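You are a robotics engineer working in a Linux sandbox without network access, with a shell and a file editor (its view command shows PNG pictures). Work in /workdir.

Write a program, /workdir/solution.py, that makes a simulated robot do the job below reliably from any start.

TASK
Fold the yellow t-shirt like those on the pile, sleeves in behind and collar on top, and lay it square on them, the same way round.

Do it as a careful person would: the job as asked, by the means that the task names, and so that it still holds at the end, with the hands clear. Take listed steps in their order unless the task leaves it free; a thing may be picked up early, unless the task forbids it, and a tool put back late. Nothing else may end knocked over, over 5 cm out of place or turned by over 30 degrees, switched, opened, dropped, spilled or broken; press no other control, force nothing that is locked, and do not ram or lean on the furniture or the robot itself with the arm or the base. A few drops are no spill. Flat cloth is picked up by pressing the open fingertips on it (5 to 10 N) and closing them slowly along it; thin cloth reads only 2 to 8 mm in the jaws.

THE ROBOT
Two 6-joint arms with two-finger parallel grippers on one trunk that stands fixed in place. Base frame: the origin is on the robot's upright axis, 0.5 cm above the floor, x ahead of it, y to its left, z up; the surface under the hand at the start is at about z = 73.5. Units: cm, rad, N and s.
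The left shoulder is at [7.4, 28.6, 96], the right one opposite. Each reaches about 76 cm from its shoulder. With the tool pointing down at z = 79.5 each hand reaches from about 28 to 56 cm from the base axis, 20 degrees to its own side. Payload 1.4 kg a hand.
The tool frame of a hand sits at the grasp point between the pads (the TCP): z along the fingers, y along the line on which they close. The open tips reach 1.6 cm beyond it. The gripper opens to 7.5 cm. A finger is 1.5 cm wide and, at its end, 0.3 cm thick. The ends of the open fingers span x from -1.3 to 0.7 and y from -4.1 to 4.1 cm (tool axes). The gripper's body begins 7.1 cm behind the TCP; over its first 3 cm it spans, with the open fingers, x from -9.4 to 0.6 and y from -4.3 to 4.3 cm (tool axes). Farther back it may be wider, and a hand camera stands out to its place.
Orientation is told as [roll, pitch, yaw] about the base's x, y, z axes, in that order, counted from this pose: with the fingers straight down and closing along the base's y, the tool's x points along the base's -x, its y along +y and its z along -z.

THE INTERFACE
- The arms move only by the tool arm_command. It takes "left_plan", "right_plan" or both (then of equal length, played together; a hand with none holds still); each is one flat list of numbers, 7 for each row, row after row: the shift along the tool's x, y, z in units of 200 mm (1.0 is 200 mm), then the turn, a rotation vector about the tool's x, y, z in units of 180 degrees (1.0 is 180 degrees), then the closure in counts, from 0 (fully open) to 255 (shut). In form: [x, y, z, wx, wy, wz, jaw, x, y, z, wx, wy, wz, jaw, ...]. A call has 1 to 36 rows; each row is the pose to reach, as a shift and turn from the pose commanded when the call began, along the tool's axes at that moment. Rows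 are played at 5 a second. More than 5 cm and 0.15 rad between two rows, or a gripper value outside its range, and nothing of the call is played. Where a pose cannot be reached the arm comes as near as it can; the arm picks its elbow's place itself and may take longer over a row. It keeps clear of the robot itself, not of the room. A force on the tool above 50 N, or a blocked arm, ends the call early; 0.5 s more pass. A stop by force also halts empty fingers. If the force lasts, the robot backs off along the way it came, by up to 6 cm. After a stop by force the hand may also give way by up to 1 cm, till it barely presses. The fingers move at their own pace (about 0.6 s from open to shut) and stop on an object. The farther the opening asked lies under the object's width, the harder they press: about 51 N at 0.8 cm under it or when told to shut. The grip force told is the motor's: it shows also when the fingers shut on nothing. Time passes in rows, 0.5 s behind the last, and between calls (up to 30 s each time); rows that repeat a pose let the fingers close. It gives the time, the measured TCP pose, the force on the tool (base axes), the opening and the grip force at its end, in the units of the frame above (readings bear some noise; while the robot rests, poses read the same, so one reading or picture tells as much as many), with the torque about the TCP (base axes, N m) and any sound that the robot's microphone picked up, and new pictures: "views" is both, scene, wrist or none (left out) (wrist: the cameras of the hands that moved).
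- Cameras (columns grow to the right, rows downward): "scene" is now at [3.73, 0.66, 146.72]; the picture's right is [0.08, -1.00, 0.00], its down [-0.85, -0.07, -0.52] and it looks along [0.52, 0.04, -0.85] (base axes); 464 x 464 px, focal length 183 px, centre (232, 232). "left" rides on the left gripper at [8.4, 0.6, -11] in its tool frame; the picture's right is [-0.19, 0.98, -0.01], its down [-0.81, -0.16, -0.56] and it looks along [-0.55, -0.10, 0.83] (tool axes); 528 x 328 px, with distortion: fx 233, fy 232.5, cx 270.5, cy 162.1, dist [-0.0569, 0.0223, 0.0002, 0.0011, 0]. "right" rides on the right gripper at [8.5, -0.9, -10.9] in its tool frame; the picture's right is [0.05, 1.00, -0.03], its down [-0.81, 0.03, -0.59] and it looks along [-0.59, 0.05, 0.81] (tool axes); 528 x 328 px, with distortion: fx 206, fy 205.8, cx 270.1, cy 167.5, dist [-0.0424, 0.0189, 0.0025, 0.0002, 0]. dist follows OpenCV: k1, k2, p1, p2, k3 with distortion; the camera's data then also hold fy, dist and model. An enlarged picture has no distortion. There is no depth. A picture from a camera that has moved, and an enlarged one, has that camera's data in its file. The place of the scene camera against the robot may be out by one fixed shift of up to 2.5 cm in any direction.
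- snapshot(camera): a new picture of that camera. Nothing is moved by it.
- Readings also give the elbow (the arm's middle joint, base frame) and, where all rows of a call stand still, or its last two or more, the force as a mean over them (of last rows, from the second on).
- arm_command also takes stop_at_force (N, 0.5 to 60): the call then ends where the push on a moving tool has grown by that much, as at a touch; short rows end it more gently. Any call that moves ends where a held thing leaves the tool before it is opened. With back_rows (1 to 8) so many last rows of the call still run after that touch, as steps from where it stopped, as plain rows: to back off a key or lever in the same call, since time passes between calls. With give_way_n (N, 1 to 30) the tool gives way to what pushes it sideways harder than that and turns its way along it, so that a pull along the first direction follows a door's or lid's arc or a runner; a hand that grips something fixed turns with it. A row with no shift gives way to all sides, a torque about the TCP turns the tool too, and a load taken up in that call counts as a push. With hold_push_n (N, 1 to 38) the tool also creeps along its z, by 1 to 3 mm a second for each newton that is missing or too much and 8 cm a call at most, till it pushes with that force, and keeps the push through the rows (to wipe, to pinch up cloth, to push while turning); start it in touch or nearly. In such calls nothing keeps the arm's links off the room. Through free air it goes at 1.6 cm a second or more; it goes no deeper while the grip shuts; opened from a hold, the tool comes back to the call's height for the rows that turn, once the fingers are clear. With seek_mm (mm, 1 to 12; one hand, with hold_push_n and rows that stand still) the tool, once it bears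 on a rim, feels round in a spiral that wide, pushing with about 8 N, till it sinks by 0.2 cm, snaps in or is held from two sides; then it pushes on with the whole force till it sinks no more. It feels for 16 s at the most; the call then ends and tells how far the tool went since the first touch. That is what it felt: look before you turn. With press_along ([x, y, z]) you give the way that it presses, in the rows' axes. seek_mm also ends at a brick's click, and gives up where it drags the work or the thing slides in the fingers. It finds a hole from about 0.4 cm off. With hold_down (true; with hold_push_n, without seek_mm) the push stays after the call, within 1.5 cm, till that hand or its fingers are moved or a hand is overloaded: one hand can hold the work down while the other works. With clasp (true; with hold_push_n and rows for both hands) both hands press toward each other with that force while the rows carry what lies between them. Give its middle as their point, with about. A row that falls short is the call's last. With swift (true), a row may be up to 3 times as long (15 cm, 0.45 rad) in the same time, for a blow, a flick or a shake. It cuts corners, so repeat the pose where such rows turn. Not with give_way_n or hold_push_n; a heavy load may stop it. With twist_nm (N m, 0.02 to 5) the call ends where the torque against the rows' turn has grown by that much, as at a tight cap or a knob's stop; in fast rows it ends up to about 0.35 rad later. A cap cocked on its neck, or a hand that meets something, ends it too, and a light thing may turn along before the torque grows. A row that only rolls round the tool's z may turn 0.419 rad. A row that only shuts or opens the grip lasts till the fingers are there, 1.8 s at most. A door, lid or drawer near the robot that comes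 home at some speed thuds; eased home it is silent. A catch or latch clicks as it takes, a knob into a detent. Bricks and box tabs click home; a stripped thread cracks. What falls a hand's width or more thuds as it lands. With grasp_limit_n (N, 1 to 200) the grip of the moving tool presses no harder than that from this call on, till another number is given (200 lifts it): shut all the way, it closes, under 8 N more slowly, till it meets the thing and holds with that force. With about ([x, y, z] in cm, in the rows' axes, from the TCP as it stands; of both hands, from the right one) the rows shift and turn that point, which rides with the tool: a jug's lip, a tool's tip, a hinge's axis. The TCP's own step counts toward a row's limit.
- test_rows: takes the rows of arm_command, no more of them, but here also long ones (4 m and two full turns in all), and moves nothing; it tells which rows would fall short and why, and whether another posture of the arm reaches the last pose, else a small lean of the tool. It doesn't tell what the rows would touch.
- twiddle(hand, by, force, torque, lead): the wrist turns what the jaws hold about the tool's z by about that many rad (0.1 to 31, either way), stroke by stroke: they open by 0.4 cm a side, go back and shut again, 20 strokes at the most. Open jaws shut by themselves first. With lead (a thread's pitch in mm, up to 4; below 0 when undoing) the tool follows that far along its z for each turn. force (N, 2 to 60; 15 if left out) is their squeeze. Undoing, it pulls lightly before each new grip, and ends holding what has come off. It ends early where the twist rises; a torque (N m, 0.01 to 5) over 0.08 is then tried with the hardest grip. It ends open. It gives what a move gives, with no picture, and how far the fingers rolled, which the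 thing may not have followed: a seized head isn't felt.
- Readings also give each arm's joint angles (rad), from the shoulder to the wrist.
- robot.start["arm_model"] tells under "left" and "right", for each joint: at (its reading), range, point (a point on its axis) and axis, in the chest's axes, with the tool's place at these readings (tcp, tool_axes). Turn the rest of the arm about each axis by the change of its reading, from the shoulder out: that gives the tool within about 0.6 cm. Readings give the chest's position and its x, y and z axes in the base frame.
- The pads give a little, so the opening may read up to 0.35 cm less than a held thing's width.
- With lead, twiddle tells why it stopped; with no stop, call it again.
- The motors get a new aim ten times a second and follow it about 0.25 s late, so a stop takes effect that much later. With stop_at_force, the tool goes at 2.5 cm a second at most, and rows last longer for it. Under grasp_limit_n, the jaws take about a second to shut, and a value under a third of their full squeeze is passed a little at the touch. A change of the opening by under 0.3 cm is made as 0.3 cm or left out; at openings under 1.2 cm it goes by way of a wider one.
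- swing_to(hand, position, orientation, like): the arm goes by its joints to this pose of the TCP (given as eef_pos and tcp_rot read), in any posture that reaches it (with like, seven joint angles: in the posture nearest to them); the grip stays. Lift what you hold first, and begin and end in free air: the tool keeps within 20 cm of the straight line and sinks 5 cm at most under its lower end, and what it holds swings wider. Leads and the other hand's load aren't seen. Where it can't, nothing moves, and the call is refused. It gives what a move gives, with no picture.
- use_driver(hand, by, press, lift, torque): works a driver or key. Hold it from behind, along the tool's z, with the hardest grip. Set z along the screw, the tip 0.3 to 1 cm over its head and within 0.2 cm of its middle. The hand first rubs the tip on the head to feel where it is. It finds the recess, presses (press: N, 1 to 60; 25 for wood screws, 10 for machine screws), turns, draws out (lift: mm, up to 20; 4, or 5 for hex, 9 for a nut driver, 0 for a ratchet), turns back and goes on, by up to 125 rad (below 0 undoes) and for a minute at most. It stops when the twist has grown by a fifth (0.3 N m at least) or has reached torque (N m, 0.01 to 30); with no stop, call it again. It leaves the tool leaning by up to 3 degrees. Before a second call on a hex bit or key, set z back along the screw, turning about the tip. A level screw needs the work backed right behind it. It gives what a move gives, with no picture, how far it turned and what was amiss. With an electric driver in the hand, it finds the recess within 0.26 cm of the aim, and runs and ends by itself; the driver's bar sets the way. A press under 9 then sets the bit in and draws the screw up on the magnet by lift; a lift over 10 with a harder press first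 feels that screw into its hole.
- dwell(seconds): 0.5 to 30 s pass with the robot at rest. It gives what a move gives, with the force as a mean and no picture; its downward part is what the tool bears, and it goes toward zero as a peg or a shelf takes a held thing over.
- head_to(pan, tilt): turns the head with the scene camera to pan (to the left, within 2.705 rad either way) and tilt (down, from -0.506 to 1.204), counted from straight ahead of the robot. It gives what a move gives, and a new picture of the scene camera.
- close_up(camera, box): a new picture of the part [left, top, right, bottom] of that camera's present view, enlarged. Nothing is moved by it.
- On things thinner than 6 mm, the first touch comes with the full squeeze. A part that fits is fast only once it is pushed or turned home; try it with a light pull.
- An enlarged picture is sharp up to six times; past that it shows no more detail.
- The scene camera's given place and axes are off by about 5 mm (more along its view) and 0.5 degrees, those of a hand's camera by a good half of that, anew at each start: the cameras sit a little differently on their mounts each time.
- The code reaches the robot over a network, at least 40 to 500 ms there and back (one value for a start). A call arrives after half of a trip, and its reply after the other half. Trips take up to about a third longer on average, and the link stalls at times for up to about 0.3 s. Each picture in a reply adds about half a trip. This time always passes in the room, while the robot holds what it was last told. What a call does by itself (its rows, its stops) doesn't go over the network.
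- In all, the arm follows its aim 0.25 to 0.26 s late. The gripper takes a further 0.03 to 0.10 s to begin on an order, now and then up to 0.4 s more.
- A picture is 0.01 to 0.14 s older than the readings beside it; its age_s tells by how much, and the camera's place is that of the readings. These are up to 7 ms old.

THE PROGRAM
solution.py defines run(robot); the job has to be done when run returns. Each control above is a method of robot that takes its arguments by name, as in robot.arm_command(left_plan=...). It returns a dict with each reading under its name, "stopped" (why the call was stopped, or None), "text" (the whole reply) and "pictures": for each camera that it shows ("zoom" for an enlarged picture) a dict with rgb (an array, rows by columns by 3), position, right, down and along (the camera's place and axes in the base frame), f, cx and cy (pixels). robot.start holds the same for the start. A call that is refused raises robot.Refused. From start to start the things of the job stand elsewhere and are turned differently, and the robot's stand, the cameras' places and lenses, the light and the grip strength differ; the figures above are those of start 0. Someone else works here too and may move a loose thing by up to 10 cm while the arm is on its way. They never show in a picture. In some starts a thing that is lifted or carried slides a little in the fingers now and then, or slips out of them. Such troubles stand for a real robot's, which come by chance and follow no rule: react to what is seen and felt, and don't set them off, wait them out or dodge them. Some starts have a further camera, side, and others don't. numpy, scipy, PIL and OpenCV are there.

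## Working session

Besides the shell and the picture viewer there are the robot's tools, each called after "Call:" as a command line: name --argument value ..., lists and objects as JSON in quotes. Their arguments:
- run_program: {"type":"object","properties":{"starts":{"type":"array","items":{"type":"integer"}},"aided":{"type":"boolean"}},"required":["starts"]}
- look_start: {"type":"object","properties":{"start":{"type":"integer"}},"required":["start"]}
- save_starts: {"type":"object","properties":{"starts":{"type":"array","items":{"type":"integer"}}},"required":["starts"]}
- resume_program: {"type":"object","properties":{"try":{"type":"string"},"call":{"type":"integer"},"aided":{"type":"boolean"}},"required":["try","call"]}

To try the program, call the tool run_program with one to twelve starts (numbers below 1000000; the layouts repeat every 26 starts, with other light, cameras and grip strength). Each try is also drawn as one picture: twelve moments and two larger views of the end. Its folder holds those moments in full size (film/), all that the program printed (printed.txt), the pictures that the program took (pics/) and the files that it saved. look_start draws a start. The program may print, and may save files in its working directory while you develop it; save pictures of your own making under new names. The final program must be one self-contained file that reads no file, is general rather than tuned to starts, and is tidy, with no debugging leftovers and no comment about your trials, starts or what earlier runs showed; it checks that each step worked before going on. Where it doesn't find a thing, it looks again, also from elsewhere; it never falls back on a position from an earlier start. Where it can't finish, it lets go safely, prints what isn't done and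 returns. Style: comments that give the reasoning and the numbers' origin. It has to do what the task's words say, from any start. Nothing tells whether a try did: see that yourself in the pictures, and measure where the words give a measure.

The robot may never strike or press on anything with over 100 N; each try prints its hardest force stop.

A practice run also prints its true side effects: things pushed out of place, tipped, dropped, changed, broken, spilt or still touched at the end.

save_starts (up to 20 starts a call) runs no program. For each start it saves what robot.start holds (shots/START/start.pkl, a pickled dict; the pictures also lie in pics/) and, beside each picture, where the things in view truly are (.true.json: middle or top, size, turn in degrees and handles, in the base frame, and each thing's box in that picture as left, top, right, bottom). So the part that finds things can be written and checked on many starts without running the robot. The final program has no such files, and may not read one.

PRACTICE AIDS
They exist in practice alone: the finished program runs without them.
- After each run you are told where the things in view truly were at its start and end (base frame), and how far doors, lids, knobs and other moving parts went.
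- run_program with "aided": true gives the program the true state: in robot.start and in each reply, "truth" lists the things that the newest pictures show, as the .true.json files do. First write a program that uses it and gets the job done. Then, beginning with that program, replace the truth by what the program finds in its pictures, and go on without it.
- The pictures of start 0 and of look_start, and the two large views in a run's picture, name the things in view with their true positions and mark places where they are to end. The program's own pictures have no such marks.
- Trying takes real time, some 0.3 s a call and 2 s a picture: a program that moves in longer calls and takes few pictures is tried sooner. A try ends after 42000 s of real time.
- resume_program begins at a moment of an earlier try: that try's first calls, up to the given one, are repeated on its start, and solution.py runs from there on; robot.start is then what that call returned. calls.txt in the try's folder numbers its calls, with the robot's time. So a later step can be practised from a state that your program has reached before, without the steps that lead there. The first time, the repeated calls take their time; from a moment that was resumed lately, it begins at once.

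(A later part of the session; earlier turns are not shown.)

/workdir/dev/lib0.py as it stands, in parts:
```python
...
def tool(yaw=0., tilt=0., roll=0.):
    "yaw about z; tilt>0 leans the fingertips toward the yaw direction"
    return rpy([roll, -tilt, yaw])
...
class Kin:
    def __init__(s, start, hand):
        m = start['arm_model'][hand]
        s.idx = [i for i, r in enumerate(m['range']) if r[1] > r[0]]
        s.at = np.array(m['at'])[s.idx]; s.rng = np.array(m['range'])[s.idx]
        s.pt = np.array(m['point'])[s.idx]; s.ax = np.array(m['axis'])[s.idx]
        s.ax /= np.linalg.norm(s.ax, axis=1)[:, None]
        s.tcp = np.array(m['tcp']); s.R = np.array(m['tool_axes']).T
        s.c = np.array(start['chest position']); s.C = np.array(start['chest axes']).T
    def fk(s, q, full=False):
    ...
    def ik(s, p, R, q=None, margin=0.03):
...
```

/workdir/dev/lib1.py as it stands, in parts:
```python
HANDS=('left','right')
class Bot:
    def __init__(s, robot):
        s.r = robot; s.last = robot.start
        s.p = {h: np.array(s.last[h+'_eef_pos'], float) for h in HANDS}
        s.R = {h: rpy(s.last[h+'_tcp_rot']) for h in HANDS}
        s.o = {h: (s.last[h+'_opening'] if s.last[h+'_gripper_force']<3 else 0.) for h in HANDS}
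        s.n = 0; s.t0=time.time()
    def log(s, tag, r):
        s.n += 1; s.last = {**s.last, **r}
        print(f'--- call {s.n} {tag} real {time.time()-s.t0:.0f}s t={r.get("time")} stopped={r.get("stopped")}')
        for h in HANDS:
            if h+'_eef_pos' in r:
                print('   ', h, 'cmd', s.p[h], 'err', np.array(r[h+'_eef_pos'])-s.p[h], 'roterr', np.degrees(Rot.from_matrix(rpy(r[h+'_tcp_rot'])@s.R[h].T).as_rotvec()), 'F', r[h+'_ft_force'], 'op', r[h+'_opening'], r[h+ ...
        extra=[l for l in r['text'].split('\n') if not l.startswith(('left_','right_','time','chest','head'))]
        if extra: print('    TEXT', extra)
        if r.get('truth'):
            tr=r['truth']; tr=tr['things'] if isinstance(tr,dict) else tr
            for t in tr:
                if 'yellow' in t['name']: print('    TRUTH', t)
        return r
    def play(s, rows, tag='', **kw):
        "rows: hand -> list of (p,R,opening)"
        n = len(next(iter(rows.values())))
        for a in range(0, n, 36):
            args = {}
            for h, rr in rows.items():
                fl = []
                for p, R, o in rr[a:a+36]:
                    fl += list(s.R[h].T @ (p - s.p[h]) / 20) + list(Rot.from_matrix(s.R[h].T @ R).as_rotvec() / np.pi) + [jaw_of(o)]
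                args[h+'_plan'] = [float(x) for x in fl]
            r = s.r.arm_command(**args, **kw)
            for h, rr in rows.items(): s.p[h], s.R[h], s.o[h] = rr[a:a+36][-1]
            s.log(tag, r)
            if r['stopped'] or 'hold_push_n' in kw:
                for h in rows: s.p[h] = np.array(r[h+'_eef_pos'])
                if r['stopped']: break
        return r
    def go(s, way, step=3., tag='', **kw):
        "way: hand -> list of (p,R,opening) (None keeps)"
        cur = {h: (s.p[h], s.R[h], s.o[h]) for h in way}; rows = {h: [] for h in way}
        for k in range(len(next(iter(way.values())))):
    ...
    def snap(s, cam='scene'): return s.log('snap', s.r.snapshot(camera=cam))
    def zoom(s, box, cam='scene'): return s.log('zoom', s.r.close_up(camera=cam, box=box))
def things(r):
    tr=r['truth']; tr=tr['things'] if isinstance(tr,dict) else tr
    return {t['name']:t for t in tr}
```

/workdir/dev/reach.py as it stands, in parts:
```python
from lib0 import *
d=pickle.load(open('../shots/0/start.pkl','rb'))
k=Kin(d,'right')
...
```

```bash
cd /workdir; ls runs/004_start0 runs/004_start0/*/; cat runs/004_start0/calls.txt | cut -c1-200; grep -v "joints allow" runs/004_start0/printed.txt | cut -c1-420
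```

```text
runs/004_start0:
calls.txt
film
film.png
pics
printed.txt
solution.py

runs/004_start0/film/:
00_0s.png
01_2s.png
02_10s.png
03_12s.png
04_22s.png
05_34s.png
06_39s.png
07_42s.png
08_48s.png
09_51s.png
10_58s.png
11_59s.png

runs/004_start0/pics/:
000_left.json
000_left.png
000_right.json
000_right.png
000_scene.json
000_scene.png
001_left.json
001_left.png
001_right.json
001_right.png
001_scene.json
001_scene.png
002_zoom.json
002_zoom.png
003_zoom.json
003_zoom.png
005_zoom.json
005_zoom.png
008_left.json
008_left.png
008_right.json
008_right.png
008_scene.json
008_scene.png
010_left.json
010_left.png
011_left.json
011_left.png
014_right.json
014_right.png
015_right.json
015_right.png
017_left.json
017_left.png
017_right.json
017_right.png
017_scene.json
017_scene.png
018_left.json
018_left.png
018_right.json
018_right.png
018_scene.json
018_scene.png
019_left.json
019_left.png
019_right.json
019_right.png
019_scene.json
019_scene.png
020_left.json
020_left.png
020_right.json
020_right.png
020_scene.json
020_scene.png
021_left.json
021_left.png
021_right.json
021_right.png
021_scene.json
021_scene.png
023_scene.json
023_scene.png
024_zoom.json
024_zoom.png
1 2.5 s arm_command
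2 3.2 s close_up
3 3.6 s close_up
4 6.3 s arm_command
5 6.6 s close_up
6 9.7 s arm_command
7 12.3 s arm_command
8 14.1 s arm_command
9 16.5 s arm_command
10 21.7 s arm_command
11 23.2 s arm_command
12 25.6 s arm_command
13 33.8 s arm_command
14 36.0 s arm_command
15 39.3 s arm_command
16 42.3 s arm_command
17 47.7 s arm_command
18 51.4 s arm_command
19 54.7 s arm_command
20 57.9 s arm_command
21 58.4 s close_up
[{'name': 'yellow t-shirt', 'centre': [49.4, -4.1, 73.7], 'corners': [[28.6, -18.7, 73.7], [59.1, -27.3, 73.8], [60.0, 18.7, 73.8], [29.2, 11.4, 73.6]], 'top_z': 74.3, 'own_corners': [[29.2, 11.4, 73.6], [28.6, -18.7, 73.7], [59.1, -27.3, 73.8], [60.0, 18.7, 73.8]], 'lies_open': 1.0, 'neck': [67.4, -4.4, 73.6]}, {'name': 'folded teal t-shirt', 'centre': [29.6, -41.2, 76.4], 'corners': [[20.2, -48.3, 76.1], [37.7, -49
['Refused', 'start']
--- call 1 aside real 2s t=2.5 stopped=None
    left cmd [ 28.  38. 100.] err [-0.25 -0.07  0.05] roterr [0.63 0.12 0.11] F [-1.4, -1.6, -2.1] op 7.5 0.0
    right cmd [ 28. -41.  92.] err [ 0.08  0.15 -0.15] roterr [ 0.11 -0.11  0.4 ] F [0.7, 0.9, 0.3] op 7.5 0.1
    TRUTH {'name': 'yellow t-shirt', 'centre': [49.4, -4.1, 73.7], 'corners': [[28.6, -18.7, 73.7], [59.1, -27.3, 73.8], [60.0, 18.7, 73.8], [29.2, 11.4, 73.6]], 'top_z': 74.3, 'own_corners': [[29.2, 11.4, 73.6], [28.6, -18.7, 73.7], [59.1, -27.3, 73.8], [60.0, 18.7, 73.8]], 'lies_open': 1.0, 'neck': [67.4, -4.4, 73.6]}
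--- call 2 zoom real 3s t=None stopped=None
    TEXT ['3.87 times; it has an f, cx and cy of its own']
    TRUTH {'name': 'yellow t-shirt', 'centre': [49.4, -4.1, 73.7], 'corners': [[28.6, -18.7, 73.7], [59.1, -27.3, 73.8], [60.0, 18.7, 73.8], [29.2, 11.4, 73.6]], 'top_z': 74.3, 'own_corners': [[29.2, 11.4, 73.6], [28.6, -18.7, 73.7], [59.1, -27.3, 73.8], [60.0, 18.7, 73.8]], 'lies_open': 1.0, 'neck': [67.4, -4.4, 73.6]}
--- call 3 zoom real 4s t=None stopped=None
    TEXT ['1.60 times; it has an f, cx and cy of its own']
    TRUTH {'name': 'yellow t-shirt', 'centre': [49.4, -4.1, 73.7], 'corners': [[28.6, -18.7, 73.7], [59.1, -27.3, 73.8], [60.0, 18.7, 73.8], [29.2, 11.4, 73.6]], 'top_z': 74.3, 'own_corners': [[29.2, 11.4, 73.6], [28.6, -18.7, 73.7], [59.1, -27.3, 73.8], [60.0, 18.7, 73.8]], 'lies_open': 1.0, 'neck': [67.4, -4.4, 73.6]}
--- call 4 aside real 5s t=6.3 stopped=None
    left cmd [ 28.  38. 100.] err [-0.27  0.01  0.08] roterr [0.63 0.   0.23] F [-1.4, -1.0, -1.1] op 7.5 0.0
    right cmd [ 40. -70. 100.] err [0.18 0.48 0.38] roterr [-0.62 -0.26  0.72] F [-3.1, 4.1, -2.4] op 7.5 0.1
    TRUTH {'name': 'yellow t-shirt', 'centre': [49.4, -4.1, 73.7], 'corners': [[28.6, -18.7, 73.7], [59.1, -27.3, 73.8], [60.0, 18.7, 73.8], [29.2, 11.4, 73.6]], 'top_z': 74.3, 'own_corners': [[29.2, 11.4, 73.6], [28.6, -18.7, 73.7], [59.1, -27.3, 73.8], [60.0, 18.7, 73.8]], 'lies_open': 1.0, 'neck': [67.4, -4.4, 73.6]}
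--- call 5 zoom real 6s t=None stopped=None
    TEXT ['5.46 times; it has an f, cx and cy of its own']
    TRUTH {'name': 'yellow t-shirt', 'centre': [49.4, -4.1, 73.7], 'corners': [[28.6, -18.7, 73.7], [59.1, -27.3, 73.8], [60.0, 18.7, 73.8], [29.2, 11.4, 73.6]], 'top_z': 74.3, 'own_corners': [[29.2, 11.4, 73.6], [28.6, -18.7, 73.7], [59.1, -27.3, 73.8], [60.0, 18.7, 73.8]], 'lies_open': 1.0, 'neck': [67.4, -4.4, 73.6]}
--- call 6 over real 7s t=9.7 stopped=None
    left cmd [30. 20. 95.] err [ 0.14 -0.05  0.24] roterr [-0.28 -0.22 -0.29] F [1.9, -0.6, 1.2] op 3.99 0.0
    right cmd [ 32. -30.  98.] err [ 0.28 -0.13 -0.15] roterr [ 0.27 -0.35 -0.12] F [2.4, -0.1, 1.3] op 3.99 0.1
    TRUTH {'name': 'yellow t-shirt', 'centre': [49.4, -4.1, 73.7], 'corners': [[28.6, -18.7, 73.7], [59.1, -27.3, 73.8], [60.0, 18.7, 73.8], [29.2, 11.4, 73.6]], 'top_z': 74.3, 'own_corners': [[29.2, 11.4, 73.6], [28.6, -18.7, 73.7], [59.1, -27.3, 73.8], [60.0, 18.7, 73.8]], 'lies_open': 1.0, 'neck': [67.4, -4.4, 73.6]}
--- call 7 over real 10s t=12.3 stopped=None
    left cmd [31.07  5.31 78.65] err [-0.23  0.25  0.2 ] roterr [ 0.06  0.34 -0.3 ] F [-2.3, 1.8, 0.8] op 3.99 0.1
    right cmd [ 30.72 -12.69  78.65] err [-0.06 -0.06  0.24] roterr [ 0.27 -0.12  0.23] F [-1.0, -0.5, 0.9] op 3.99 0.1
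    TRUTH {'name': 'yellow t-shirt', 'centre': [49.4, -4.1, 73.7], 'corners': [[28.6, -18.7, 73.7], [59.1, -27.3, 73.8], [60.0, 18.7, 73.8], [29.2, 11.4, 73.6]], 'top_z': 74.3, 'own_corners': [[29.2, 11.4, 73.6], [28.6, -18.7, 73.7], [59.1, -27.3, 73.8], [60.0, 18.7, 73.8]], 'lies_open': 1.0, 'neck': [67.4, -4.4, 73.6]}
--- call 8 near real 11s t=14.1 stopped=None
    left cmd [31.07  5.31 76.15] err [ 0.27 -0.32  0.53] roterr [-0.66 -0.27 -0.29] F [-0.1, 0.5, 1.4] op 3.99 0.1
    right cmd [ 30.72 -12.69  78.65] err [-0.07 -0.06  0.24] roterr [ 0.38 -0.12  0.26] F [-0.2, -0.8, 0.6] op 3.99 0.1
    TRUTH {'name': 'yellow t-shirt', 'centre': [49.4, -4.1, 73.7], 'corners': [[28.6, -18.7, 73.7], [59.1, -27.3, 73.8], [60.0, 18.7, 73.8], [29.2, 11.4, 73.6]], 'top_z': 74.3, 'own_corners': [[29.2, 11.4, 73.6], [28.6, -18.7, 73.7], [59.1, -27.3, 73.8], [60.0, 18.7, 73.8]], 'lies_open': 1.0, 'neck': [67.4, -4.4, 73.6]}
--- call 9 press real 21s t=16.5 stopped=None
    left cmd [31.07  5.31 76.15] err [ 0.41 -0.22 -0.58] roterr [-0.39 -0.22 -0.32] F [-2.6, 2.8, 7.7] op 3.98 0.1
    right cmd [ 30.72 -12.69  78.65] err [-0.07 -0.06  0.24] roterr [ 0.38 -0.12  0.26] F [-0.9, -0.9, 0.9] op 3.99 0.0
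    TRUTH {'name': 'yellow t-shirt', 'centre': [49.4, -4.1, 73.7], 'corners': [[28.6, -18.7, 73.9], [59.1, -27.3, 73.8], [60.0, 18.7, 73.8], [29.3, 11.3, 73.7]], 'top_z': 74.4, 'own_corners': [[29.3, 11.3, 73.7], [28.6, -18.7, 73.9], [59.1, -27.3, 73.8], [60.0, 18.7, 73.8]], 'lies_open': 1.0, 'neck': [67.4, -4.4, 73.6]}
--- call 10 close real 55s t=21.7 stopped=None
    left cmd [31.48  5.09 75.57] err [ 0.66 -0.62 -0.06] roterr [-1.6  -1.   -0.42] F [-2.3, 2.4, 9.2] op 0.31 51.2
    right cmd [ 30.72 -12.69  78.65] err [-0.07 -0.06  0.24] roterr [ 0.38 -0.12  0.26] F [-2.2, -1.2, 1.6] op 3.99 0.0
    TRUTH {'name': 'yellow t-shirt', 'centre': [49.4, -3.9, 73.7], 'corners': [[28.2, -17.4, 73.8], [58.4, -27.1, 73.8], [60.0, 18.7, 73.8], [29.6, 8.0, 73.7]], 'top_z': 75.7, 'own_corners': [[29.6, 8.0, 73.7], [28.2, -17.4, 73.8], [58.4, -27.1, 73.8], [60.0, 18.7, 73.8]], 'lies_open': 1.0, 'neck': [67.3, -4.5, 73.6]}
--- call 11 near real 66s t=23.2 stopped=None
    left cmd [32.14  4.47 75.51] err [0. 0. 0.] roterr [-1.6  -1.   -0.42] F [-2.6, 1.3, 8.7] op 0.31 51.2
    right cmd [ 30.72 -12.69  76.15] err [0.28 0.28 0.38] roterr [ 0.59 -0.41  0.33] F [-0.4, -0.9, 0.3] op 3.99 0.0
    TRUTH {'name': 'yellow t-shirt', 'centre': [49.4, -3.9, 73.7], 'corners': [[28.2, -17.4, 73.8], [58.4, -27.1, 73.8], [60.0, 18.7, 73.8], [29.6, 8.0, 73.7]], 'top_z': 75.7, 'own_corners': [[29.6, 8.0, 73.7], [28.2, -17.4, 73.8], [58.4, -27.1, 73.8], [60.0, 18.7, 73.8]], 'lies_open': 1.0, 'neck': [67.3, -4.5, 73.6]}
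--- call 12 press real 85s t=25.6 stopped=None
    left cmd [32.14  4.47 75.51] err [0. 0. 0.] roterr [-1.6  -1.   -0.42] F [-1.8, 2.0, 8.9] op 0.31 51.0
    right cmd [ 30.72 -12.69  76.15] err [0.34 0.17 0.09] roterr [ 0.48 -0.41  0.3 ] F [-1.8, -0.5, 10.1] op 3.98 0.0
    TRUTH {'name': 'yellow t-shirt', 'centre': [49.4, -3.9, 73.7], 'corners': [[28.2, -17.4, 73.9], [58.4, -27.1, 73.8], [60.0, 18.7, 73.8], [29.6, 8.0, 73.7]], 'top_z': 75.7, 'own_corners': [[29.6, 8.0, 73.7], [28.2, -17.4, 73.9], [58.4, -27.1, 73.8], [60.0, 18.7, 73.8]], 'lies_open': 1.0, 'neck': [67.3, -4.5, 73.6]}
--- call 13 close real 168s t=33.8 stopped=None
    left cmd [32.14  4.47 75.51] err [0. 0. 0.] roterr [-1.6  -1.   -0.42] F [-1.5, 1.1, 8.2] op 0.31 51.3
    right cmd [ 31.06 -12.52  76.24] err [ 0.27  0.44 -0.07] roterr [ 1.52 -0.43  0.39] F [-1.9, 0.9, 8.5] op 0.41 20.5
    TRUTH {'name': 'yellow t-shirt', 'centre': [49.3, -4.0, 73.7], 'corners': [[29.0, -16.4, 74.3], [58.4, -27.2, 73.8], [59.8, 18.7, 73.8], [29.6, 8.0, 73.8]], 'top_z': 75.7, 'own_corners': [[29.6, 8.0, 73.8], [29.0, -16.4, 74.3], [58.4, -27.2, 73.8], [59.8, 18.7, 73.8]], 'lies_open': 1.0, 'neck': [67.3, -4.5, 73.6]}
--- call 14 lift real 186s t=36.0 stopped=None
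    left cmd [31.07  5.31 81.65] err [ 0.21 -0.11 -1.38] roterr [-1.93 -0.89 -0.18] F [1.6, -2.5, -0.2] op 0.29 51.1
    right cmd [ 30.72 -12.69  81.65] err [ 0.13  0.2  -1.31] roterr [ 1.58 -0.38  0.29] F [-0.2, 1.5, -1.0] op 0.31 51.4
    TRUTH {'name': 'yellow t-shirt', 'centre': [47.9, -3.8, 74.6], 'corners': [[55.7, -27.8, 73.8], [67.0, -9.6, 73.7], [57.6, 19.6, 73.8], [28.2, 7.8, 76.5]], 'top_z': 80.2, 'own_corners': [[28.2, 7.8, 76.5], [28.6, -16.9, 77.6], [56.7, -27.1, 73.8], [58.6, 18.8, 73.8]], 'lies_open': 0.98, 'neck': [65.7, -4.5, 73.6]}
--- call 15 lift real 210s t=39.3 stopped=None
    left cmd [39.07  5.15 98.65] err [-0.87  0.1  -2.38] roterr [-1.09  0.99 -0.77] F [-0.8, -1.6, -0.9] op 0.29 51.1
    right cmd [ 38.72 -12.84  98.65] err [-0.52  0.14 -1.64] roterr [1.16 0.66 0.87] F [-0.7, 1.0, -0.7] op 0.31 51.0
    TRUTH {'name': 'yellow t-shirt', 'centre': [47.1, -2.4, 81.2], 'corners': [[51.9, -25.5, 73.8], [61.9, 3.4, 73.7], [49.6, 20.8, 73.6], [36.9, -16.7, 91.9]], 'top_z': 96.0, 'own_corners': [[36.1, 6.4, 91.1], [36.9, -16.7, 91.9], [52.9, -24.8, 73.8], [50.8, 20.3, 73.6]], 'lies_open': 0.66, 'neck': [60.5, -1.7, 73.6]}
--- call 16 lift real 232s t=42.3 stopped=None
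    left cmd [ 39.07   5.15 115.65] err [-0.49 -0.11 -2.29] roterr [-0.96  1.22 -0.77] F [0.1, -1.5, 0.4] op 0.29 50.6
    right cmd [ 38.72 -12.84 115.65] err [-0.08 -0.06 -1.69] roterr [1.38 0.87 0.66] F [-0.1, 0.9, -1.1] op 0.31 51.0
    TRUTH {'name': 'yellow t-shirt', 'centre': [42.1, -2.4, 96.1], 'corners': [[39.6, -20.7, 84.1], [44.8, -17.7, 82.3], [42.0, 13.0, 84.5], [34.9, 8.5, 86.9]], 'top_z': 113.5, 'own_corners': [[38.0, 6.0, 107.7], [39.0, -16.8, 107.6], [40.6, -20.3, 83.3], [35.8, 9.0, 85.6]], 'lies_open': 0.2, 'neck': [43.1, 0.4, 79.0]}
--- call 17 lay real 266s t=47.7 stopped=None
    left cmd [49.07  4.96 93.65] err [-0.97  0.54 -1.38] roterr [-0.75  0.19 -0.74] F [-2.2, 0.3, -0.5] op 0.29 51.3
    right cmd [ 48.72 -13.04  93.65] err [-0.63 -0.02 -0.79] roterr [ 0.99 -0.37  0.77] F [-2.7, -0.2, -0.4] op 0.31 51.0
    TRUTH {'name': 'yellow t-shirt', 'centre': [45.8, -2.4, 79.1], 'corners': [[41.1, -22.1, 73.6], [52.0, -16.2, 87.6], [49.9, 10.8, 84.1], [39.2, 12.6, 74.2]], 'top_z': 92.3, 'own_corners': [[47.0, 6.5, 86.7], [47.6, -16.4, 86.7], [41.1, -22.1, 73.6], [40.4, 13.0, 74.2]], 'lies_open': 0.45, 'neck': [32.8, -0.5, 73.9]}
--- call 18 lay real 294s t=51.4 stopped=None
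    left cmd [64.07  4.67 76.65] err [-0.26  0.32 -0.27] roterr [-0.69 -1.42  0.12] F [-5.3, 2.7, 1.8] op 0.29 51.5
    right cmd [ 63.72 -13.33  76.65] err [1.23 0.24 2.11] roterr [ 1.46 -4.41  0.1 ] F [-4.5, -0.5, 5.5] op 0.29 51.6
    TRUTH {'name': 'yellow t-shirt', 'centre': [52.4, -2.9, 74.1], 'corners': [[42.4, -24.2, 73.8], [66.2, -16.2, 74.1], [64.7, 10.7, 75.2], [42.5, 14.7, 76.1]], 'top_z': 76.6, 'own_corners': [[60.8, 6.4, 74.3], [61.9, -16.3, 73.9], [42.4, -24.2, 73.8], [43.1, 14.8, 75.1]], 'lies_open': 0.76, 'neck': [35.2, -1.6, 74.5]}
--- call 19 release real 317s t=54.7 stopped=None
    left cmd [59.07  4.76 85.65] err [-0.21  0.81 -2.07] roterr [-0.16  0.18 -0.31] F [2.4, -0.7, -0.9] op 4.0 0.1
    right cmd [ 58.72 -13.23  85.65] err [ 0.2  -0.72 -1.65] roterr [0.12 0.06 0.32] F [4.1, 0.6, -0.8] op 4.0 0.1
    TRUTH {'name': 'yellow t-shirt', 'centre': [51.9, -2.7, 74.1], 'corners': [[43.0, -24.1, 73.6], [63.7, -16.7, 73.9], [65.2, 11.7, 74.5], [41.8, 14.4, 74.7]], 'top_z': 76.6, 'own_corners': [[59.8, 8.7, 74.3], [58.7, -16.5, 74.0], [43.0, -24.1, 73.6], [42.9, 14.7, 74.1]], 'lies_open': 0.75, 'neck': [35.1, -1.6, 74.2]}
--- call 20 aside real 319s t=57.9 stopped=None
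    left cmd [ 28.  38. 100.] err [-0.46  0.65 -1.81] roterr [-0.4  0.8  0. ] F [0.6, 0.3, -1.0] op 7.5 0.2
    right cmd [ 28. -41. 100.] err [-0.07 -0.15 -1.92] roterr [0.51 0.8  0.28] F [0.3, 0.5, -2.4] op 7.45 0.1
    TRUTH {'name': 'yellow t-shirt', 'centre': [51.9, -2.7, 74.1], 'corners': [[43.0, -24.1, 73.6], [63.7, -16.7, 73.9], [65.2, 11.7, 74.5], [41.8, 14.4, 74.7]], 'top_z': 76.6, 'own_corners': [[59.8, 8.7, 74.3], [58.7, -16.5, 74.0], [43.0, -24.1, 73.6], [42.9, 14.7, 74.1]], 'lies_open': 0.75, 'neck': [35.1, -1.6, 74.2]}
--- call 21 zoom real 320s t=None stopped=None
    TEXT ['3.87 times; it has an f, cx and cy of its own']
    TRUTH {'name': 'yellow t-shirt', 'centre': [51.9, -2.7, 74.1], 'corners': [[43.0, -24.1, 73.6], [63.7, -16.7, 73.9], [65.2, 11.7, 74.5], [41.8, 14.4, 74.7]], 'top_z': 76.6, 'own_corners': [[59.8, 8.7, 74.3], [58.7, -16.5, 74.0], [43.0, -24.1, 73.6], [42.9, 14.7, 74.1]], 'lies_open': 0.75, 'neck': [35.1, -1.6, 74.2]}
```

View /workdir/runs/004_start0/film.png

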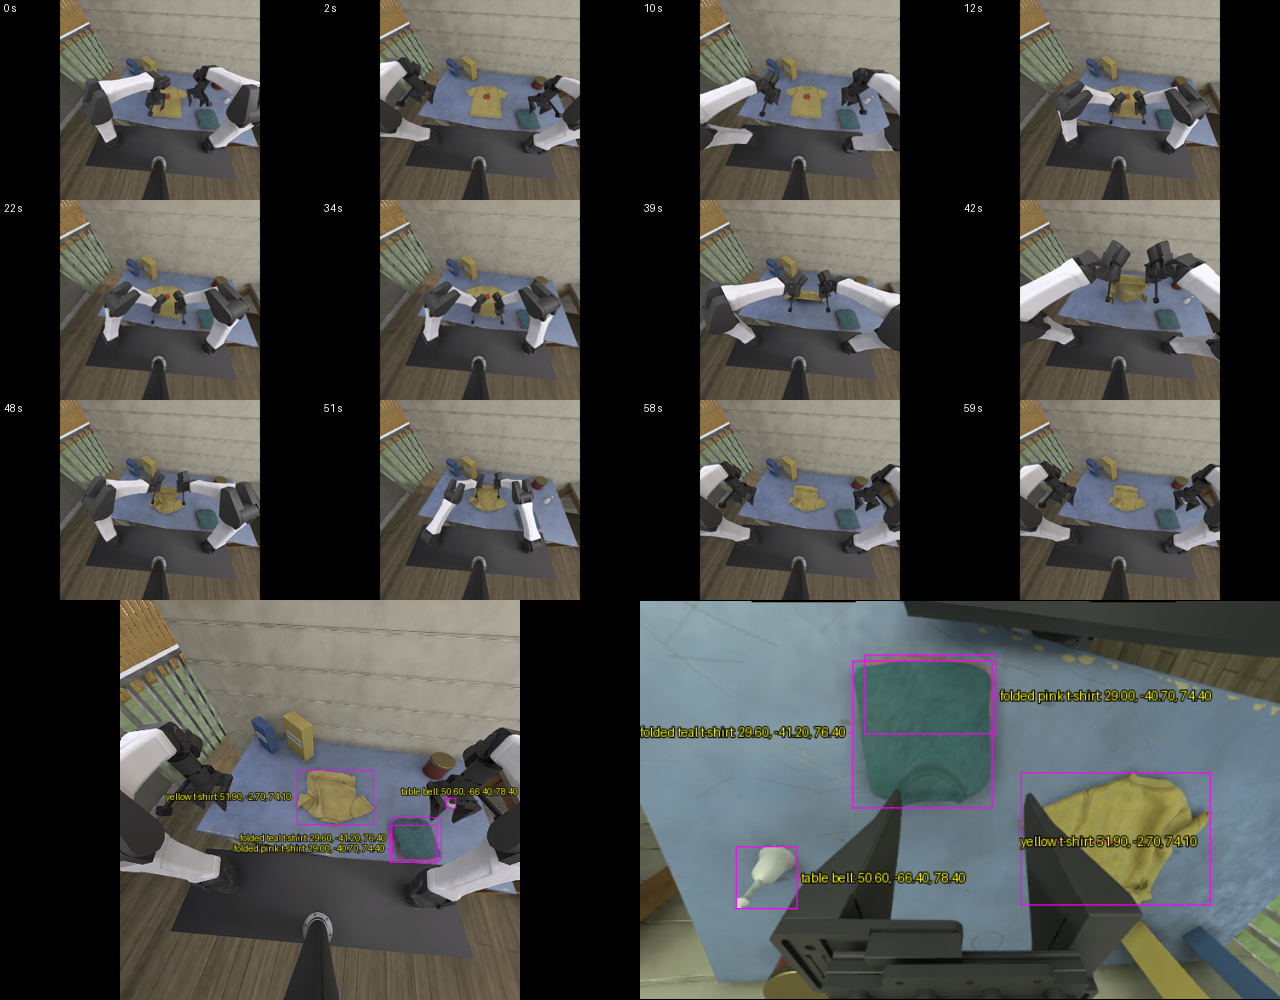

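```bash
cd /workdir; cat > dev/mont.py <<'E'
import sys,cv2,numpy as np,glob
# usage: mont.py run cols height name[:crop] ...
run=glob.glob(f'/workdir/runs/{sys.argv[1]}*')[0]; cols=int(sys.argv[2]); H=int(sys.argv[3])
ims=[]
names=[]
for n in sys.argv[4:]:
    n,_,c=n.partition(':')
    for f in sorted(glob.glob(f'{run}/pics/{n}*.png') or glob.glob(f'{run}/{n}*.png') or glob.glob(f'{run}/*/{n}*.png')): names.append((f,c))
for f,c in names:
    im=cv2.imread(f)
    if c: l,t,r,b=map(int,c.split(',')); im=im[t:b,l:r]
    im=cv2.resize(im,None,fx=H/im.shape[0],fy=H/im.shape[0],interpolation=cv2.INTER_CUBIC if H>im.shape[0] else cv2.INTER_AREA)
    cv2.putText(im,f.split('/')[-1][:-4],(3,14),0,0.5,(0,0,255),1); ims.append(im)
rows=[np.hstack(ims[i:i+cols]) for i in range(0,len(ims),cols)]
W=max(r.shape[1] for r in rows)
cv2.imwrite('/workdir/dev/v.png',np.vstack([np.pad(r,((0,0),(0,W-r.shape[1]),(0,0))) for r in rows]))
E
python3 dev/mont.py 004 3 380 002_zoom 003_zoom 005_zoom 010_left 011_left 024_zoom 017_left 018_left 019_scene:150,100,350,300
```

```text
(no output)
```

View /workdir/dev/v.png

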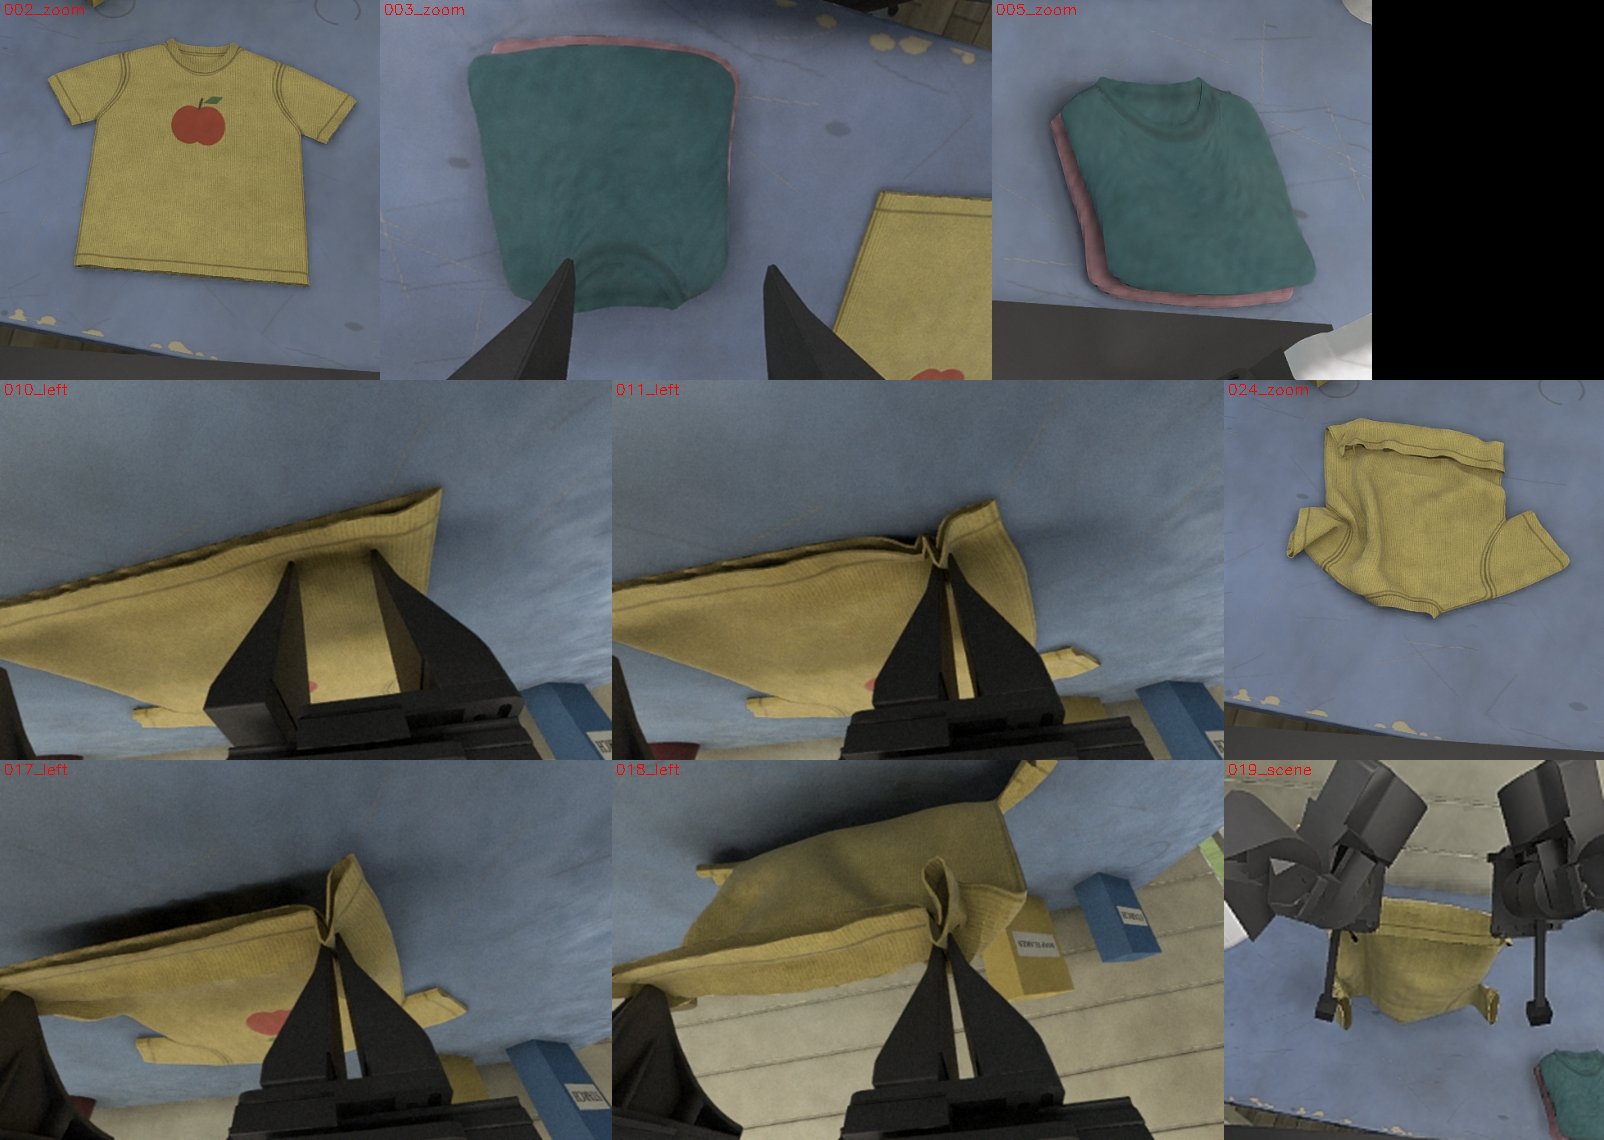

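```bash
cd /workdir; cat > dev/vis0.py <<'E'
def project(cam, P):
    d = np.asarray(P, float) - cam['position']
    z = d @ np.asarray(cam['along']); zz=np.maximum(z,1e-3)
    x = d @ np.asarray(cam['right']) / zz; y = d @ np.asarray(cam['down']) / zz
    r2 = x*x + y*y
    if cam.get('dist') is not None:
        k1,k2,p1,p2,k3 = cam['dist']; g = 1+r2*(k1+r2*(k2+r2*k3))
        x, y = x*g+2*p1*x*y+p2*(r2+2*x*x), y*g+p1*(r2+2*y*y)+2*p2*x*y
    uv = np.stack([cam['f']*x+cam['cx'], cam.get('fy',cam['f'])*y+cam['cy']], -1)
    uv[(z<=0.1)|(r2>3.5)] = -1e4
    return uv
def topview(cam, z, centre, yaw=0., half=30., res=.1):
    "up in the picture = yaw direction"
    a = np.arange(half-res/2, -half, -res); U, V = np.meshgrid(a, a, indexing='ij'); c,s=np.cos(yaw),np.sin(yaw)
    P = np.stack([centre[0]+c*U-s*V, centre[1]+s*U+c*V, U*0+z], -1)
    uv = project(cam, P).astype(np.float32)-0.5
    return cv2.remap(cam['rgb'], uv[...,0], uv[...,1], cv2.INTER_LINEAR)
E
cat > dev/tools.py <<'E'
import glob,os
exec(open('/workdir/dev/lib0.py').read()); exec(open('/workdir/dev/vis0.py').read())
def load(run,name):
    f=sorted(glob.glob(f'/workdir/runs/{run}*/pics/{name}*.png'))[0] if run else name
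    c=json.load(open(f[:-4]+'.json')); c={k:(np.array(v) if isinstance(v,list) else v) for k,v in c.items()}; c['rgb']=cv2.imread(f)[...,::-1].copy(); return c
def grid(im,res,step=5):
    im=im.copy(); n=im.shape[0]; h=n//2; k=int(round(step/res))
    for i in range(h%k,n,k):
        for j in range(h%k,n,k): cv2.drawMarker(im,(i,j),(255,0,0) if i==h and j==h else (255,255,255),0,5,1)
    return im
def show(ims,cols=3):
    H=max(i.shape[0] for i in ims)
    ims=[np.pad(i,((0,H-i.shape[0]),(0,0),(0,0))) for i in ims]
    rows=[np.hstack(ims[i:i+cols]) for i in range(0,len(ims),cols)]; W=max(r.shape[1] for r in rows)
    cv2.imwrite('/workdir/dev/v.png',np.vstack([np.pad(r,((0,0),(0,W-r.shape[1]),(0,0))) for r in rows])[...,::-1])
E
cd dev; python3 - <<'E'
from tools import *
a=grid(topview(load('004','002_zoom'),73.9,[48.9,-4.04],-0.02,26,.08),.08)
b=grid(topview(load('004','003_zoom'),77,[29.6,-41.2],0,13,.06),.06)
c=grid(topview(load('004','005_zoom'),77,[29.6,-41.2],0,13,.06),.06)
show([a,b,c])
E
```

```text
(no output)
```

View /workdir/dev/v.png

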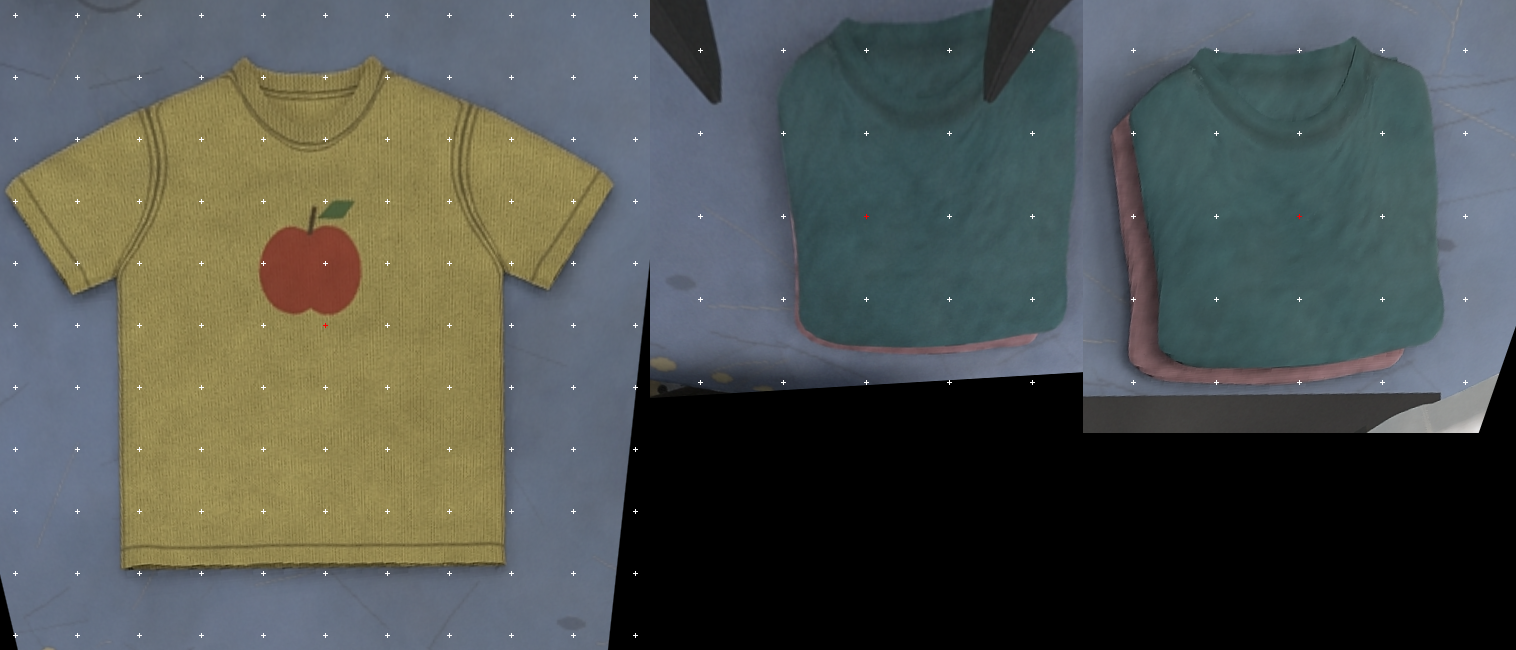

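```bash
cd /workdir; python3 - <<'E'
s=open('dev/lib1.py').read()
a=s.index("    def log("); b=s.index("    def play(")
s=s[:a]+'''    def log(s, tag, r):
        s.n += 1; s.last = {**s.last, **r}
        rec={k:v for k,v in r.items() if k!='pictures'}; rec.update(tag=tag,n=s.n,cmd={h:(s.p[h].copy(),s.R[h].copy(),s.o[h]) for h in HANDS})
        s.rec.append(rec); pickle.dump(s.rec,open('log.pkl','wb'))
        o=f'{s.n} {tag} [{time.time()-s.t0:.0f}s t={r.get("time")}] {r.get("stopped") or ""}'
        f=lambda a:'('+' '.join('%.1f'%x for x in a)+')'
        for h in HANDS:
            if h+'_eef_pos' in r and h in s.moved:
                o+=f" | {h[0].upper()} {f(s.p[h])} e{f(np.array(r[h+'_eef_pos'])-s.p[h])} F{f(r[h+'_ft_force'])} o{r[h+'_opening']}"
        extra=[l for l in r['text'].split('\\n') if not l.startswith(('left','right','time','chest','head')) and 'times;' not in l]
        if tag not in('zoom','snap'): print(o, extra or '')
        return r
    def lean(s,h,p,yaw,tilt,roll=0.,top=1.2):
        for t in np.arange(tilt,top,0.03):
            if s.k[h].ik(np.array(p,float),tool(yaw,t,roll),margin=np.array([.05,.05,.35,.05,.05,.05]))[1]<.1: return tool(yaw,t,roll)
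        print('UNREACHABLE',h,p,yaw,tilt,roll); return tool(yaw,tilt,roll)
    def comp(s,h,p,R):
        q,_=s.k[h].ik(p,R); pp,RR,P,A=s.k[h].fk(q,True)
        J=np.vstack([np.cross(A,pp-P).T,A.T]); K=100*np.array([80,80,80,20,10,10.])
        return J@np.diag(1/K)@J[:3].T
    def pinch(s,G,op=3.5,F=6.,views='none'):
        "G: hand -> (tip point on cloth, R)"
        up=np.array([0,0,1.]); T={h:G[h][0]-G[h][1]@TIP for h in G}
        s.go({h:[(T[h]+up*6,G[h][1],op),(T[h]+up*2.2,None,op),(T[h]+up*1.2,None,op),(T[h]+up*.5,None,op),(T[h],None,op),(T[h]-up*.5,None,op),(T[h]-up*.9,None,op)] for h in G},3.5,'touch')
        W={}
        for h in G:
            T[h][2]=s.last[h+'_eef_pos'][2]; d=s.comp(h,T[h],G[h][1])@np.array([0,0,-F])
            W[h]=[(T[h]+d[:3],Rot.from_rotvec(d[3:]).as_matrix()@G[h][1],op)]
        s.go(W,1,'press')
        s.play({h:[(s.p[h],s.R[h],o) for o in list(np.linspace(op,0,int(op*2)+1)[1:])+[0,0]] for h in G},'close',**({} if views=='none' else {'views':views}))
        return T
'''+s[b:]
s=s.replace("s.n = 0; s.t0","s.k={h:Kin(robot.start if 'arm_model' in robot.start else MODEL,h) for h in HANDS}; s.rec=[]; s.moved=HANDS; s.n = 0; s.t0")
s=s.replace("        n = len(next(iter(rows.values())))","        n = len(next(iter(rows.values()))); s.moved=list(rows)")
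s=s.replace("r = s.r.arm_command(**args, **kw)","r = s.r.arm_command(**args, **{k:v for k,v in kw.items() if k!='views' or a+36>=n})")
import pickle
d=pickle.load(open('shots/0/start.pkl','rb'))
s="TIP=np.array([-.3,0,1.6])\nMODEL="+repr({k:d[k] for k in('arm_model','chest position','chest axes')})+"\n"+s
s+='''
def zoom_at(b,P,half):
    c=b.r.start['pictures']['scene'] if 'scene' in b.r.start.get('pictures',{}) else None
    if c is None:
        if not hasattr(b,'sc'): b.sc=b.snap()['pictures']['scene']
        c=b.sc
    uv=project(c,np.array([P],float))[0]; r=half*c['f']/((np.array(P)-c['position'])@c['along'])
    return b.zoom([int(max(0,uv[0]-r)),int(max(0,uv[1]-r)),int(min(464,uv[0]+r)),int(min(464,uv[1]+r))])
'''
open('dev/lib1.py','w').write(s)
E
cat > dev/e2.py <<'E'
def run(robot):
    b=Bot(robot); th=things(robot.start)
    T=th['yellow t-shirt']; oc=np.array(T['own_corners']); up=np.array([0,0,1.])
    hem=(oc[0]+oc[1])/2; u=np.array(T['neck'])-hem; u[2]=0; u/=np.linalg.norm(u); v=np.array([-u[1],u[0],0]); yaw=np.arctan2(u[1],u[0])
    U={'left':32.5,'right':4.5}
    var=int(round(T['centre'][1]*10))
    roll={26:0.,5:.5,27:.5}.get(var,0); op={26:3.5,5:3.5,27:2.5}.get(var,3.5)
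    def pose(h,t,z,du=0,roll=0,o=0):
        p=hem+u*(U[h]+du)+v*t+up*z
        R=b.lean(h,p+up*1.5,yaw,.3,-roll); return (p-R@TIP,R,o)
    b.go({h:[pose(h,8.7,10,o=op)] for h in HANDS},4,'over')
    b.pinch({h:(hem+u*U[h]+v*8.7+up*.3,pose(h,8.7,0)[1]) for h in HANDS},op,views='both')
    def path(pts,tag,**kw): b.go({h:[pose(h,*q) for q in pts] for h in HANDS},2.2,tag,**kw)
    path([(8.7,3),(5,15,-2),(8,26,-3),(14,35,-3)],'hang',views='both'); zoom_at(b,hem+u*18+v*8+up*18,28)
    path([(13,31,-3),(5,21,-2),(-6,11,0)],'down',views='both'); zoom_at(b,hem+u*20,28)
    path([(-2,14),(4,16),(9,15)],'arc',views='both')
    path([(13,11,0,roll*.5),(16,6,0,roll),(19,2,0,roll)],'lay',views='both')
    path([(19,2,0,roll,2),(19,2,0,roll,3),(20,4,0,roll,3),(22,10,0,roll,3)],'release')
    b.go({'left':[([35,38,100],tool(0,.3),7.5)],'right':[([28,-30,100],tool(0,.3),7.5)]},4.5,'aside')
    zoom_at(b,hem+u*20+v*10,26)
E
cat dev/lib0.py dev/vis0.py dev/lib1.py dev/e2.py > solution.py
```

```text
(no output)
```

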